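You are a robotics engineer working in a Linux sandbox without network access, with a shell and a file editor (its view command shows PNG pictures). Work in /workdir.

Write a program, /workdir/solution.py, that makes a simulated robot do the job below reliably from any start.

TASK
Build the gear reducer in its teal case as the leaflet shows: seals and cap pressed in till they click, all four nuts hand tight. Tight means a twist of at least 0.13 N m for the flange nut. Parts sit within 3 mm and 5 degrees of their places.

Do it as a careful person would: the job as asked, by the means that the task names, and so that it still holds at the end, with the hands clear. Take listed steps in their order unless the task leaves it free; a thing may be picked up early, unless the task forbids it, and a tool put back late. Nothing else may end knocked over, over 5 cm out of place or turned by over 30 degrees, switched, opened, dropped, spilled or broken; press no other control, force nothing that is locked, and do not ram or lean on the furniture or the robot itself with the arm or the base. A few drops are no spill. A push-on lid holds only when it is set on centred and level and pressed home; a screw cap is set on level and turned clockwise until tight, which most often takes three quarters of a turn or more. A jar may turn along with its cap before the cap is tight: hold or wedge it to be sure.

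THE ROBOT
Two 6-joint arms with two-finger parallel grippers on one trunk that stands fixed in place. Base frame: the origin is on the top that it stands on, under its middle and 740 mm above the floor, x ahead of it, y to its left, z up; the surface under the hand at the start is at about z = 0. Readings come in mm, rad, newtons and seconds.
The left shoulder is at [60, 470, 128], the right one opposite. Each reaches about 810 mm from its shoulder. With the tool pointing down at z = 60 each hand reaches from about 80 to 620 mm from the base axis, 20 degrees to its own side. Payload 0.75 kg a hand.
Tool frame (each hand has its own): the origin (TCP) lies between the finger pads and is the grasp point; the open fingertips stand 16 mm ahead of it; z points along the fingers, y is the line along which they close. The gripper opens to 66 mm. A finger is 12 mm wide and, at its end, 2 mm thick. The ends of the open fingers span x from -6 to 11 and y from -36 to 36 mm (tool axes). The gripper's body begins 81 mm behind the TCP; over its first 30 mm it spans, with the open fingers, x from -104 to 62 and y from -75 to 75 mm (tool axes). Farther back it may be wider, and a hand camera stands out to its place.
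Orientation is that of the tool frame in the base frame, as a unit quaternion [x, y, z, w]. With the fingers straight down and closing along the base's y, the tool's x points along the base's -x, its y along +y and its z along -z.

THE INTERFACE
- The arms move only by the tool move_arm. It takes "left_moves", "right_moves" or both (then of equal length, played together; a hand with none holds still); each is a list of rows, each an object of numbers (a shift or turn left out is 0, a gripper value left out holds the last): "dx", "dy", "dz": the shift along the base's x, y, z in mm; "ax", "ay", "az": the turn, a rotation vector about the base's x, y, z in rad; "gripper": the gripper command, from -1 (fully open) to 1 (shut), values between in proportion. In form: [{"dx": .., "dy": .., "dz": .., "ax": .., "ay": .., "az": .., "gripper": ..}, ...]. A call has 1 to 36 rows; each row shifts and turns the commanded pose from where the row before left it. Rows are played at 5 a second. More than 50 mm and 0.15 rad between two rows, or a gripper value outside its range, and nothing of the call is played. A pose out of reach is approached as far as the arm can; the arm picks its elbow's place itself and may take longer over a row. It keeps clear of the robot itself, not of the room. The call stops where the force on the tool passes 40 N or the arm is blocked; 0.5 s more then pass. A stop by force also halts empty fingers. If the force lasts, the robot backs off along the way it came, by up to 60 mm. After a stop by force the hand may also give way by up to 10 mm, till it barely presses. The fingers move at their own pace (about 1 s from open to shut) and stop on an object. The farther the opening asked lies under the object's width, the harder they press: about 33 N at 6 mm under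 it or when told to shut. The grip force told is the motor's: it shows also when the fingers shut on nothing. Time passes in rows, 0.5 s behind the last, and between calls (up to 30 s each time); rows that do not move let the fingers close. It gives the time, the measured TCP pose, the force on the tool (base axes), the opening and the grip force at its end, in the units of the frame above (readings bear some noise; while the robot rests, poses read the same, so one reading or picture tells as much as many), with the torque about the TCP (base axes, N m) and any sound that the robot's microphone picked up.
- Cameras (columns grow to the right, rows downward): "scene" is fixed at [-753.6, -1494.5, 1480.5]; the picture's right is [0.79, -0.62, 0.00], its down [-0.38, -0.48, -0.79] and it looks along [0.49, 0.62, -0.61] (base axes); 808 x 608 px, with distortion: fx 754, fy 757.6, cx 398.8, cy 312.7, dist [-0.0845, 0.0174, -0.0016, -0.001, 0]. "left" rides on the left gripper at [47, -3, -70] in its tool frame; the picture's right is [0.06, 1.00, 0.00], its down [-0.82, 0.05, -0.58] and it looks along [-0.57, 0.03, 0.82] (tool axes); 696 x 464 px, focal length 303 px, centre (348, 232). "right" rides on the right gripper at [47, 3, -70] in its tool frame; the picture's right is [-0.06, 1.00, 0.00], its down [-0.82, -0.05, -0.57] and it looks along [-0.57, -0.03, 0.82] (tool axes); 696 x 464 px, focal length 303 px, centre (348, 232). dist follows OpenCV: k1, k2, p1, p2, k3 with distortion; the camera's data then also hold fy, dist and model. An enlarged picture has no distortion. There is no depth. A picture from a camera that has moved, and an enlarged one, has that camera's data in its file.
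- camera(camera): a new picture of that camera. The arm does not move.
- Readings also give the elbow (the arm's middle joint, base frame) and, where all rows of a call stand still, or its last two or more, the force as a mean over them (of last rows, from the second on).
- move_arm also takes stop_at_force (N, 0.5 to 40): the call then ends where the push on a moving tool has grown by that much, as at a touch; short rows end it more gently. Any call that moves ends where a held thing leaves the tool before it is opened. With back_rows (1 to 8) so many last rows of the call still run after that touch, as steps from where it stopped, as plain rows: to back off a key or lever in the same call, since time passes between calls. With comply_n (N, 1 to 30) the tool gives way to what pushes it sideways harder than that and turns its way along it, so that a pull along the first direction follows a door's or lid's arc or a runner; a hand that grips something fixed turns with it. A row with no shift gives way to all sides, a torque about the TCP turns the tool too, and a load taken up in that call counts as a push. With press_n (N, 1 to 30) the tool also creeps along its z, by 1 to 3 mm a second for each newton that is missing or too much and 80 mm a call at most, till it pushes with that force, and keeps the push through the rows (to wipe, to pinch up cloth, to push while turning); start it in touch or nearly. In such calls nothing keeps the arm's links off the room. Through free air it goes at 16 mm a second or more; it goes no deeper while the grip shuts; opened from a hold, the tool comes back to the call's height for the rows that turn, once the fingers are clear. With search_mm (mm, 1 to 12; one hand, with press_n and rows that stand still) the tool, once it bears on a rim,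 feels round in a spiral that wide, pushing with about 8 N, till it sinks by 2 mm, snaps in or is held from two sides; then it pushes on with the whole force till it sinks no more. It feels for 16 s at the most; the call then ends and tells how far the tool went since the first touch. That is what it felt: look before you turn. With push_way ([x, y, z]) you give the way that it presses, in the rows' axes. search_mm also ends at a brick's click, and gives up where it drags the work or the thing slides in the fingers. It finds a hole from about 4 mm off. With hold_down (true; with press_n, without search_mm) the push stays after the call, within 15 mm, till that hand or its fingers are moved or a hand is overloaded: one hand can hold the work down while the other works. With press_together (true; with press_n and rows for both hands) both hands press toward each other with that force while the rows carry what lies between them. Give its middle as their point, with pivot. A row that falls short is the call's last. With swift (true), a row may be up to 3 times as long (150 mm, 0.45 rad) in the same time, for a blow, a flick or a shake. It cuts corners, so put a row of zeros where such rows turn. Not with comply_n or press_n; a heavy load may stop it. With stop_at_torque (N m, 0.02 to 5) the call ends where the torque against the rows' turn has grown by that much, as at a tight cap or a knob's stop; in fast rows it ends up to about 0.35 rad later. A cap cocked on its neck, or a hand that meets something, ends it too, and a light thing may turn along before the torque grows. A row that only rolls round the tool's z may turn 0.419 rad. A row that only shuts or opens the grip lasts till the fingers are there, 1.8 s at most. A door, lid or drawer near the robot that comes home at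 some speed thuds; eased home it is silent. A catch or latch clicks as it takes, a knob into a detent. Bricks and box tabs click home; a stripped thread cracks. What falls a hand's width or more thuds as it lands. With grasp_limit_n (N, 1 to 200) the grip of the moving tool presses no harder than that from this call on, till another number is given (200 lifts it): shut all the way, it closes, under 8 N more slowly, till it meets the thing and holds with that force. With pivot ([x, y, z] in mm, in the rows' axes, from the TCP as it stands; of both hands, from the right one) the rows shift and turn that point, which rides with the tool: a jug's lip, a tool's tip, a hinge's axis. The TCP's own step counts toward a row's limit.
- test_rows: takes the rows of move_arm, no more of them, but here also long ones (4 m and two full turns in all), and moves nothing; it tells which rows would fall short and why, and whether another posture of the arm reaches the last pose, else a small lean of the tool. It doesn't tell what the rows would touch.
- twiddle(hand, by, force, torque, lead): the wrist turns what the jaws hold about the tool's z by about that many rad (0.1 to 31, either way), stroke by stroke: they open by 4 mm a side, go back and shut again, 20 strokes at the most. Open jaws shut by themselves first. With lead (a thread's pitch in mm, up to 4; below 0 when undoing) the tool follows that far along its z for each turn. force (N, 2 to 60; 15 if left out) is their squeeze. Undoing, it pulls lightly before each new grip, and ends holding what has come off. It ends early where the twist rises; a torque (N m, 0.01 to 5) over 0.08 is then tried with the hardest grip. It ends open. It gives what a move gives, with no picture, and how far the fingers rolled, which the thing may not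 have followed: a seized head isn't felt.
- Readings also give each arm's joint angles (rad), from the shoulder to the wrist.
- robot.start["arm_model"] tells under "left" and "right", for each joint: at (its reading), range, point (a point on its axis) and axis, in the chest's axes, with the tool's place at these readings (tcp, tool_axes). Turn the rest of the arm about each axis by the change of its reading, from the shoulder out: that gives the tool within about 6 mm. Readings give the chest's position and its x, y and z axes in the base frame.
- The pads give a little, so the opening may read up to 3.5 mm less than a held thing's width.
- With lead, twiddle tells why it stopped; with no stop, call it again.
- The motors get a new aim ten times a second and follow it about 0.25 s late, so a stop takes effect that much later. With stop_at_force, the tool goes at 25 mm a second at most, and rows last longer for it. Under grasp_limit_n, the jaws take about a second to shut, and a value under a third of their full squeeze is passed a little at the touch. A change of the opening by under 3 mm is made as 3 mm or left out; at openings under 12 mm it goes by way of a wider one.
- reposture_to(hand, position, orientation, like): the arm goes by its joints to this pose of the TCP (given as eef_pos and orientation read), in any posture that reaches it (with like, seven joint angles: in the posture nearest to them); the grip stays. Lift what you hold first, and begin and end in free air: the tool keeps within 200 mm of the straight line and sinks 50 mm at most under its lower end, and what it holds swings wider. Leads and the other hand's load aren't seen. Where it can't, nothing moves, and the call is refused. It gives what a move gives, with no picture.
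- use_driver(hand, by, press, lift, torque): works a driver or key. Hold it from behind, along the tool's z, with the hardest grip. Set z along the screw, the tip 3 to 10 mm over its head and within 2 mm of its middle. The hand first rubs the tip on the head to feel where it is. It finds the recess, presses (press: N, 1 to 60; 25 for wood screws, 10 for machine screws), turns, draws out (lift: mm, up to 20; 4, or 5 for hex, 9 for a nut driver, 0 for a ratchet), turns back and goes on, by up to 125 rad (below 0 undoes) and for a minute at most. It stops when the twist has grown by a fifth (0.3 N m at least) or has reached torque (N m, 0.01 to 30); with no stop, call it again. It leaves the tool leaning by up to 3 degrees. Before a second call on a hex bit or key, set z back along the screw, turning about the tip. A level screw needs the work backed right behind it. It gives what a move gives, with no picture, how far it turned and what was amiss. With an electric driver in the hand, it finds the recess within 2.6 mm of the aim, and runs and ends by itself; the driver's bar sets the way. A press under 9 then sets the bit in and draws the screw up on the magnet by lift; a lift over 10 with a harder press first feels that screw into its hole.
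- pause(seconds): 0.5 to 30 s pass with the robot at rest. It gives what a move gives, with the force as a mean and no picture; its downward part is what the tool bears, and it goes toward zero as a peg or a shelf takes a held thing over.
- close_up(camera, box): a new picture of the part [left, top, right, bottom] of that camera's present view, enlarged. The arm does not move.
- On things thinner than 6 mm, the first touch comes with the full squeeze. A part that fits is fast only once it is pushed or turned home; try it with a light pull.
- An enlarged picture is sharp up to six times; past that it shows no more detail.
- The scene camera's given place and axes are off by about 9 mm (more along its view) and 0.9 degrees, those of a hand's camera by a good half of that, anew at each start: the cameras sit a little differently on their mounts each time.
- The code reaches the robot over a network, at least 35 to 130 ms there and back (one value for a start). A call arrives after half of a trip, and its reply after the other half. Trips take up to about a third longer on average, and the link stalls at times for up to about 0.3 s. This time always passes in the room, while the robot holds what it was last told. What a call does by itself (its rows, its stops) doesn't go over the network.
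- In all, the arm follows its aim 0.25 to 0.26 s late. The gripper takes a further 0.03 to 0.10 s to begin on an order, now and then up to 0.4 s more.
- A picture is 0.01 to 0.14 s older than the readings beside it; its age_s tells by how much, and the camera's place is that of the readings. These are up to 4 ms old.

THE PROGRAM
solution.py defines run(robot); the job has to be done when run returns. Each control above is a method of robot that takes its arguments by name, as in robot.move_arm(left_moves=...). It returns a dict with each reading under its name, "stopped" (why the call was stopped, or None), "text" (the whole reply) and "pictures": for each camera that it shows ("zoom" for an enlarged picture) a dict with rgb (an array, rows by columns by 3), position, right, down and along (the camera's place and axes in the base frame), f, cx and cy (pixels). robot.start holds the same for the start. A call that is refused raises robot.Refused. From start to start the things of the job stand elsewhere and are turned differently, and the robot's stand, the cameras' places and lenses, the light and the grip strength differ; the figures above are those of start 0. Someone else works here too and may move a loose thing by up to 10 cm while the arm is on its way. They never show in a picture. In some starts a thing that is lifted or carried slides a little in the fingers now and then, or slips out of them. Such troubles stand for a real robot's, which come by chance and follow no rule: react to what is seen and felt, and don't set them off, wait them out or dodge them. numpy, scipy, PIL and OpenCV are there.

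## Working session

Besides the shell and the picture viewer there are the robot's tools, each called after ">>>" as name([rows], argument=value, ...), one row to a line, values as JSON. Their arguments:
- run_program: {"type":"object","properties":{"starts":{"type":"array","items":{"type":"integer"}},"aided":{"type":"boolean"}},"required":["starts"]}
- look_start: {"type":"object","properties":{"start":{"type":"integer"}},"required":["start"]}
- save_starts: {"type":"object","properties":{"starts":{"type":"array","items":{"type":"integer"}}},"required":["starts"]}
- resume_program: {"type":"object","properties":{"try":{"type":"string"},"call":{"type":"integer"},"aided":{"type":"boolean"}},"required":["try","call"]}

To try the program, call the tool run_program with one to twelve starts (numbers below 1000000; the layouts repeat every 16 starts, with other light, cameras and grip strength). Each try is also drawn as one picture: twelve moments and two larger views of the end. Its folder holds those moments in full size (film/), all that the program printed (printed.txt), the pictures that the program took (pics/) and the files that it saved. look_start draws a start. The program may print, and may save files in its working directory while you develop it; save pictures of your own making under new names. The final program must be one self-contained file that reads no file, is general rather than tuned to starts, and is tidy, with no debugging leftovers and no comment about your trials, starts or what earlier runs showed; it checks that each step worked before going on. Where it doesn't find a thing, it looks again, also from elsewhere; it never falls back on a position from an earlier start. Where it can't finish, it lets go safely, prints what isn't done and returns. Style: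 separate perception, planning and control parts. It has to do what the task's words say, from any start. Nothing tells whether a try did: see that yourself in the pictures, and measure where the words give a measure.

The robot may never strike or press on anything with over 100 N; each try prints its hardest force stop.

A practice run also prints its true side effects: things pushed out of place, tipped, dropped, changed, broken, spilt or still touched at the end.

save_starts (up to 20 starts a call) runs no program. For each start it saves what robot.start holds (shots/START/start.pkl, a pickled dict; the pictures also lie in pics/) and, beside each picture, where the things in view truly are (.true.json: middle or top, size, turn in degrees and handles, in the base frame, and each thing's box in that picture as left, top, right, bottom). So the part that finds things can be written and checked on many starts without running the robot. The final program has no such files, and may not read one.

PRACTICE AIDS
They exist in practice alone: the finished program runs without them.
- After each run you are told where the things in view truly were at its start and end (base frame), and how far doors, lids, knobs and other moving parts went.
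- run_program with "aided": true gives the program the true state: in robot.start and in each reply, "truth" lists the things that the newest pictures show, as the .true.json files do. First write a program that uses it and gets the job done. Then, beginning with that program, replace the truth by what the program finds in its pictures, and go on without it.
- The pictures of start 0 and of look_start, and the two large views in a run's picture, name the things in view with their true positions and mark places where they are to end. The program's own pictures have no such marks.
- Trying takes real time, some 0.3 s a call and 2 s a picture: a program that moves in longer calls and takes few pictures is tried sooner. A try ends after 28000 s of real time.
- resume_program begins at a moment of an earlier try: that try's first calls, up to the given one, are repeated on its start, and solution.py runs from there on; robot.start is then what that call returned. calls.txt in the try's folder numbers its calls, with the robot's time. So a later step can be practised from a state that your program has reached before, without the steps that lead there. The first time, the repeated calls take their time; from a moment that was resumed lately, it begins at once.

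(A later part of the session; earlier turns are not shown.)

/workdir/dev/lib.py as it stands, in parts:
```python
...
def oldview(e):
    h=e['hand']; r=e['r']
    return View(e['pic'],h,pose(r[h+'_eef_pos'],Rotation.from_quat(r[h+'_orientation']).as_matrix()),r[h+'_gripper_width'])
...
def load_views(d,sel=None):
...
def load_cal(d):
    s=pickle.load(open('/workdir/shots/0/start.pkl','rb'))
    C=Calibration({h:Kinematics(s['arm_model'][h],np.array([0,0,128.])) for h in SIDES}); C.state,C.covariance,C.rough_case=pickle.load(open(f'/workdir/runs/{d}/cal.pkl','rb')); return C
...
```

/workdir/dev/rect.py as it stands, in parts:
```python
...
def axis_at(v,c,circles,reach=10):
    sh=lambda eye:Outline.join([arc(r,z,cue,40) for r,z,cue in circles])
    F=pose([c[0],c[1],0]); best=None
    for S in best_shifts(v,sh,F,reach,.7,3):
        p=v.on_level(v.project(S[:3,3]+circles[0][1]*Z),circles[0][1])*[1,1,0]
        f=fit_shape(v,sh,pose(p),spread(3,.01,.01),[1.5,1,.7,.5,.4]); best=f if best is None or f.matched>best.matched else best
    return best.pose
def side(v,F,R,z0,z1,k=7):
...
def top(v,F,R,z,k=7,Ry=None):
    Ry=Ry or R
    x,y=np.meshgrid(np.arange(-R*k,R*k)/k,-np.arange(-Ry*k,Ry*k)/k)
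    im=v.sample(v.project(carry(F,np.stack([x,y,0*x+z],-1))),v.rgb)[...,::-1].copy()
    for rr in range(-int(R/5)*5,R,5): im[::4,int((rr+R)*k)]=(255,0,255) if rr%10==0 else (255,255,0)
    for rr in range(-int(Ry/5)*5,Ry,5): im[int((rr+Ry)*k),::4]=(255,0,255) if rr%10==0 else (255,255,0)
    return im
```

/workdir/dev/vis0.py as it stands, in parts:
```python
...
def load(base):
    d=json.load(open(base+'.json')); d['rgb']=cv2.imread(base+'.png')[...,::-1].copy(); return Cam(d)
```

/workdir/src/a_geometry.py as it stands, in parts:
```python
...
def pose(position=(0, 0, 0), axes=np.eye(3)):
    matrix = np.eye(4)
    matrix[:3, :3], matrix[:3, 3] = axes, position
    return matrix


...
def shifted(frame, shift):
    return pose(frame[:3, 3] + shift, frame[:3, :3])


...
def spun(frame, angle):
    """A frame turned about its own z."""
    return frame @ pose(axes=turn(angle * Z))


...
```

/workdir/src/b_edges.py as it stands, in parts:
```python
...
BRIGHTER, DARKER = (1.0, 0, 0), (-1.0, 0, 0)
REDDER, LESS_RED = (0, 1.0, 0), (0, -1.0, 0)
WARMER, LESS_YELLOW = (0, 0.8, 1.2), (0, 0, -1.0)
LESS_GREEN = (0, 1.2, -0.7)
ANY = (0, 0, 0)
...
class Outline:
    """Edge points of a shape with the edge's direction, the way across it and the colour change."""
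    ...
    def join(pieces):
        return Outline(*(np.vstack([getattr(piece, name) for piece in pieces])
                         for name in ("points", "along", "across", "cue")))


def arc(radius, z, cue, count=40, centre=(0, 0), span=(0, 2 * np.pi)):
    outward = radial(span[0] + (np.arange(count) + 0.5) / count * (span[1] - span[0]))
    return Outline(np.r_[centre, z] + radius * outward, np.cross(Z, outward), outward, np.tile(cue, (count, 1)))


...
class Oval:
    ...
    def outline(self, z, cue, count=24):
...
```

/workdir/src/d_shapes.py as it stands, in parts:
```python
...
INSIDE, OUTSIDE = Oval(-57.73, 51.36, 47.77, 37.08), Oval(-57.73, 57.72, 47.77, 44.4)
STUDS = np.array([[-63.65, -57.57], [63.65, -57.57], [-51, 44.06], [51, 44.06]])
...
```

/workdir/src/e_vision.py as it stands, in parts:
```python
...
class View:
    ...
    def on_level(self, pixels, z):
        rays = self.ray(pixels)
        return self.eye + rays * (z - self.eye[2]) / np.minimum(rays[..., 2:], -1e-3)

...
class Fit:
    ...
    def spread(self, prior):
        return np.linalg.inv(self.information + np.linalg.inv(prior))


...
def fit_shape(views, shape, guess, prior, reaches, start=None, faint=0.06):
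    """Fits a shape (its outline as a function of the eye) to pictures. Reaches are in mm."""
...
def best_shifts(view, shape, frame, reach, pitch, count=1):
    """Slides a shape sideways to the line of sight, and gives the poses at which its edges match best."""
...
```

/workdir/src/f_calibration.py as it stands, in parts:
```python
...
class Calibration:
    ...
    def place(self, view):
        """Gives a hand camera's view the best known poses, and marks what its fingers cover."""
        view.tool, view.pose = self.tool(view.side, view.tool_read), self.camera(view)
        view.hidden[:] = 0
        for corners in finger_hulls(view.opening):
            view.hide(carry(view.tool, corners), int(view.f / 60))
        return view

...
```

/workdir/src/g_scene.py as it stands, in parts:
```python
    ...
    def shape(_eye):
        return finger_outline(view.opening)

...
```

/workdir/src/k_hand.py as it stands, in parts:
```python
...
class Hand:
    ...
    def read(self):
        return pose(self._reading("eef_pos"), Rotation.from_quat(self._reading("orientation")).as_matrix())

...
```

View /workdir/pics/a.png

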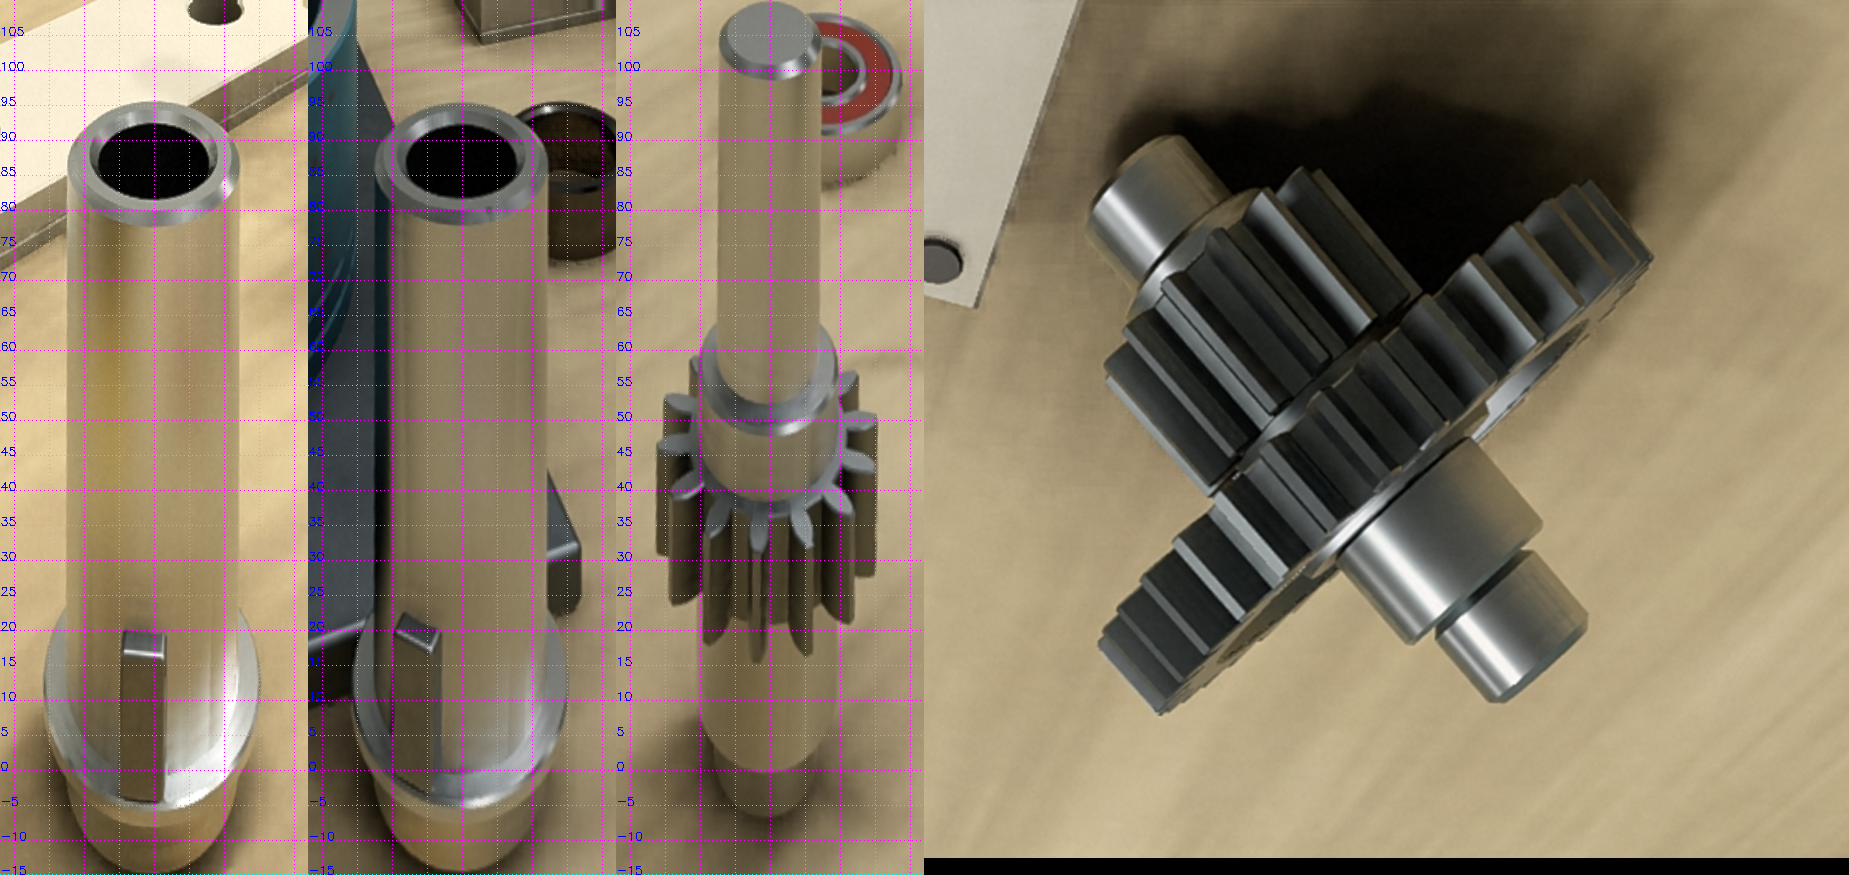

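```bash
cd /workdir; rm pics/a.png; cat > /tmp/t.py <<'EOF'
exec(open('/workdir/dev/rect.py').read())
g=lambda s,n:load_views(f'010_start{s}',lambda e:e['n']==n)[0]
D=pickle.load(open('runs/006_start1/log.pkl','rb'))
C=load_cal('010_start0'); C.state,C.covariance,C.rough_case=pickle.load(open('dev/cal1.pkl','rb'))
V={e['tag']:C.place(oldview(e)) for e in D['log'] if e['hand']!='scene'}
ims=[]
def centre(v,z): return v.on_level(np.array([348.,232]),z)
for tag,c,circ,R in [('sb_side',None,0,0),('lb_side',[297,-187],[(21,12,LESS_RED)],26),('sseal_side',[299,-252],[(19,7,BRIGHTER)],22),('lseal_side',[417,-311],[(25,7,BRIGHTER)],28),('cap_side',[393,-191],[(19,7,LESS_YELLOW)],22),('sleeve_side',[231,-53],[(16,15.5,BRIGHTER)],20)]:
    if c is None: continue
    v=V[tag]; F=axis_at(v,c,circ,14); print(tag,F[:3,3]); ims.append(side(v,F,R,-25,40,7))
row1=np.hstack(ims)
v=g(3,27); F=axis_at(v,[173,72],[(18,26,ANY),(12.6,25,BRIGHTER)],6); print(F[:3,3],v.eye); a=top(v,F,50,26,6)
v=g(3,31); c=centre(v,10); F=axis_at(v,c,[(5,12,BRIGHTER)],8); print(F[:3,3],v.eye); b=top(v,F,15,12,20)
v=g(12,38); F=axis_at(v,[500,-368],[(6.2,72,ANY),(27,50,ANY)],8); print(F[:3,3],v.eye); c=top(v,F,40,50,7.5)
row2=np.hstack([a,b,c]); W=max(row1.shape[1],row2.shape[1])
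cv2.imwrite('pics/a.png',np.vstack([cv2.copyMakeBorder(i,0,0,0,W-i.shape[1],0) for i in (row1,row2)]))
EOF
python3 /tmp/t.py
```

```text
lb_side [ 301.04 -191.42    0.  ]
sseal_side [ 301.36 -259.06   -0.  ]
lseal_side [ 422.28 -313.58    0.  ]
cap_side [ 397.23 -193.98    0.  ]
sleeve_side [236.69 -55.75   0.  ]
[171.19  71.11   0.  ] [170.84  83.02 303.88]
[ 64.98 165.54   0.  ] [ 68.36 177.95 295.44]
[ 504.44 -366.16    0.  ] [ 478.91 -371.05  260.75]
```

View /workdir/pics/a.png

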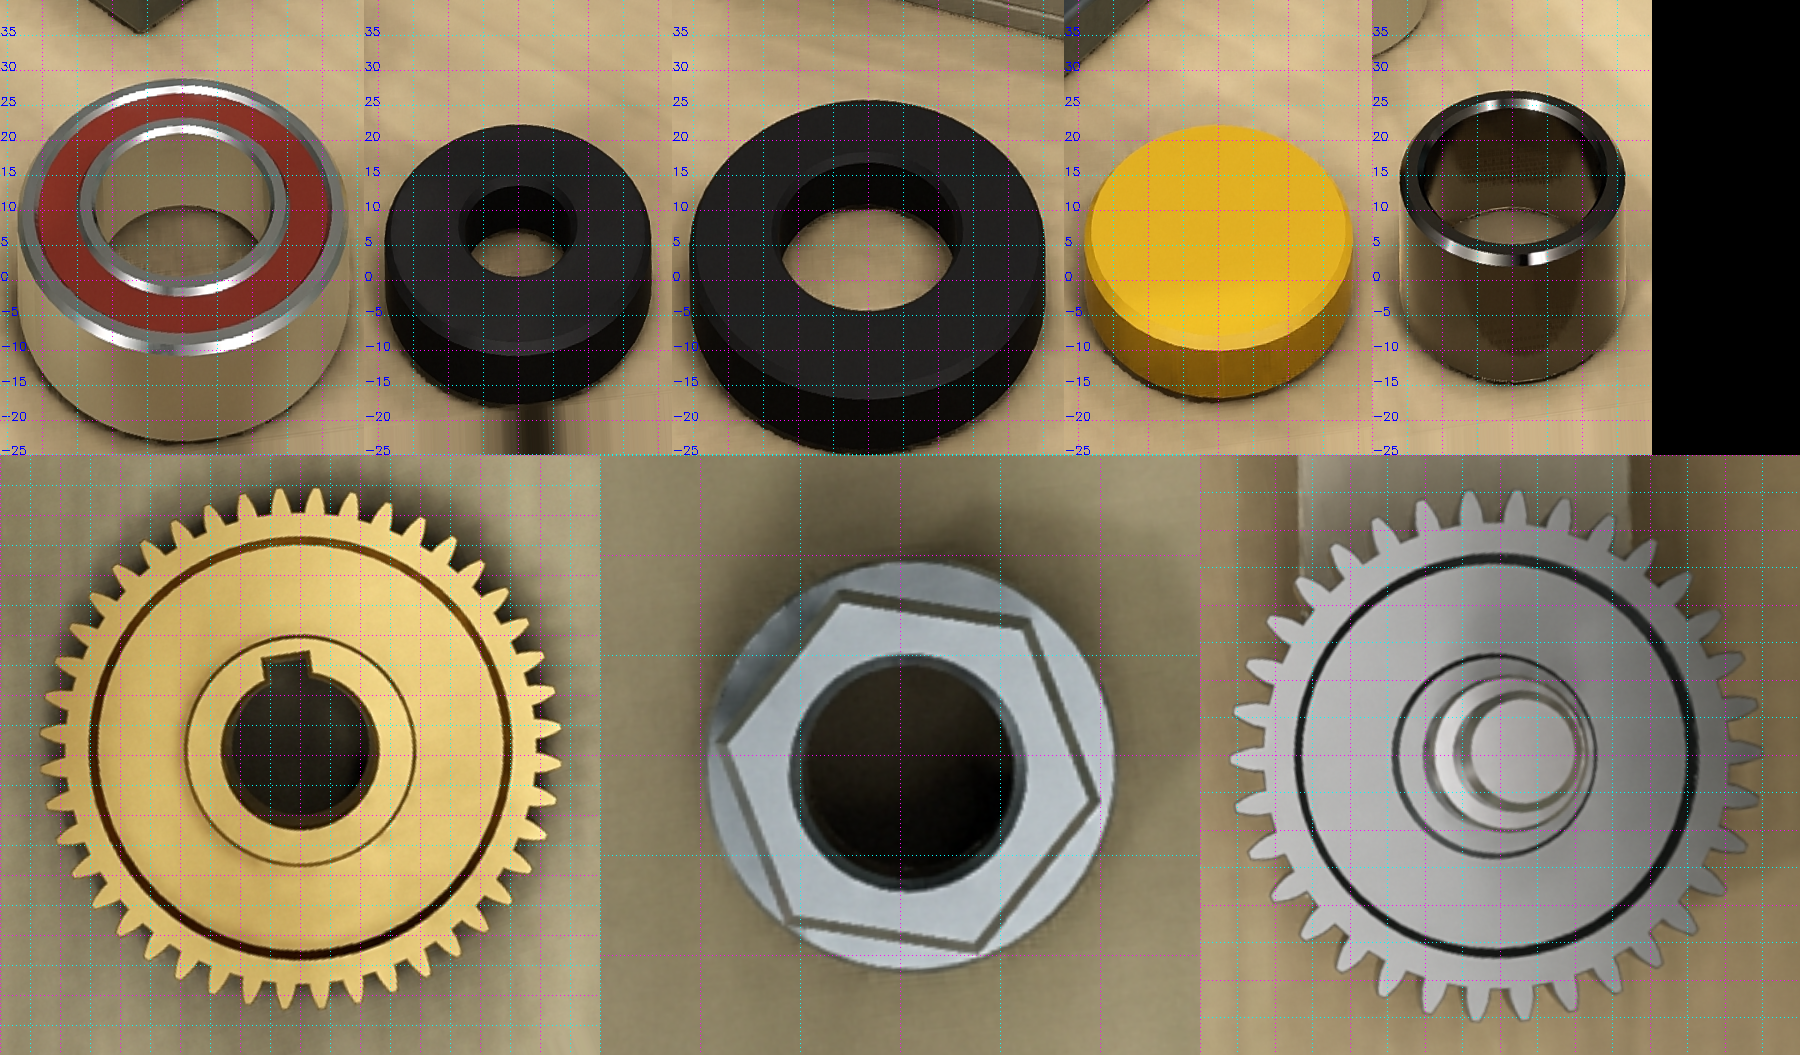

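```bash
cd /workdir; rm pics/a.png; cat > /tmp/t.py <<'EOF'
exec(open('/workdir/dev/rect.py').read())
g=lambda s,n:load_views(f'010_start{s}',lambda e:e['n']==n)[0]
def gask(eye):
    return Outline.join([OUTSIDE.outline(2,LESS_GREEN),INSIDE.outline(2,tuple(-np.array(LESS_GREEN)))]+[arc(6,2,tuple(-np.array(LESS_GREEN)),12,s) for s in STUDS])
v=g(0,28); F=pose([305,344+12,10]); F=fit_shape(v,gask,best_shifts(v,gask,F,12,1.5)[0],spread(4,.01,.01,3),[4,3,2,1,1]).pose; print(F[:3,3]); a=top(v,spun(F,np.pi/2),120,2,6,80)
def cov(eye): return Outline.join([OUTSIDE.outline(4,WARMER)])
v=g(0,29); F=pose([475,251+12,0]); F=fit_shape(v,cov,best_shifts(v,cov,F,12,1.5)[0],spread(4,.01,.01,3),[4,3,2,1,1]).pose; print(F[:3,3],v.eye)
br=lambda i:np.clip((i/255.)**.6*300,0,255).astype(np.uint8)
b=br(top(v,spun(F,np.pi/2),120,23,6,80))
v=g(0,30); F=fit_shape(v,cov,best_shifts(v,cov,F,6,1)[0],spread(4,.01,.01,3),[4,3,2,1,1]).pose; print(F[:3,3],v.eye)
c=[br(side(v,shifted(F,F[:3,:2]@p),R,-25,45,7)) for p,R in (((0,-58),32),(STUDS[0],16))]
c=np.hstack(c); d=br(side(v,F,48,-25,45,7))
cv2.imwrite('pics/a.png',np.hstack([np.vstack([a[60:540+380],b[440:]]),cv2.copyMakeBorder(np.vstack([c,d]),0,400,0,0,0)]))
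EOF
python3 /tmp/t.py
```

```text
[303.55 356.56   9.44]
[474.25 263.62  -0.72] [420.95 279.42 332.03]
[472.96 263.7   -0.7 ] [234.76 249.39 244.14]
```

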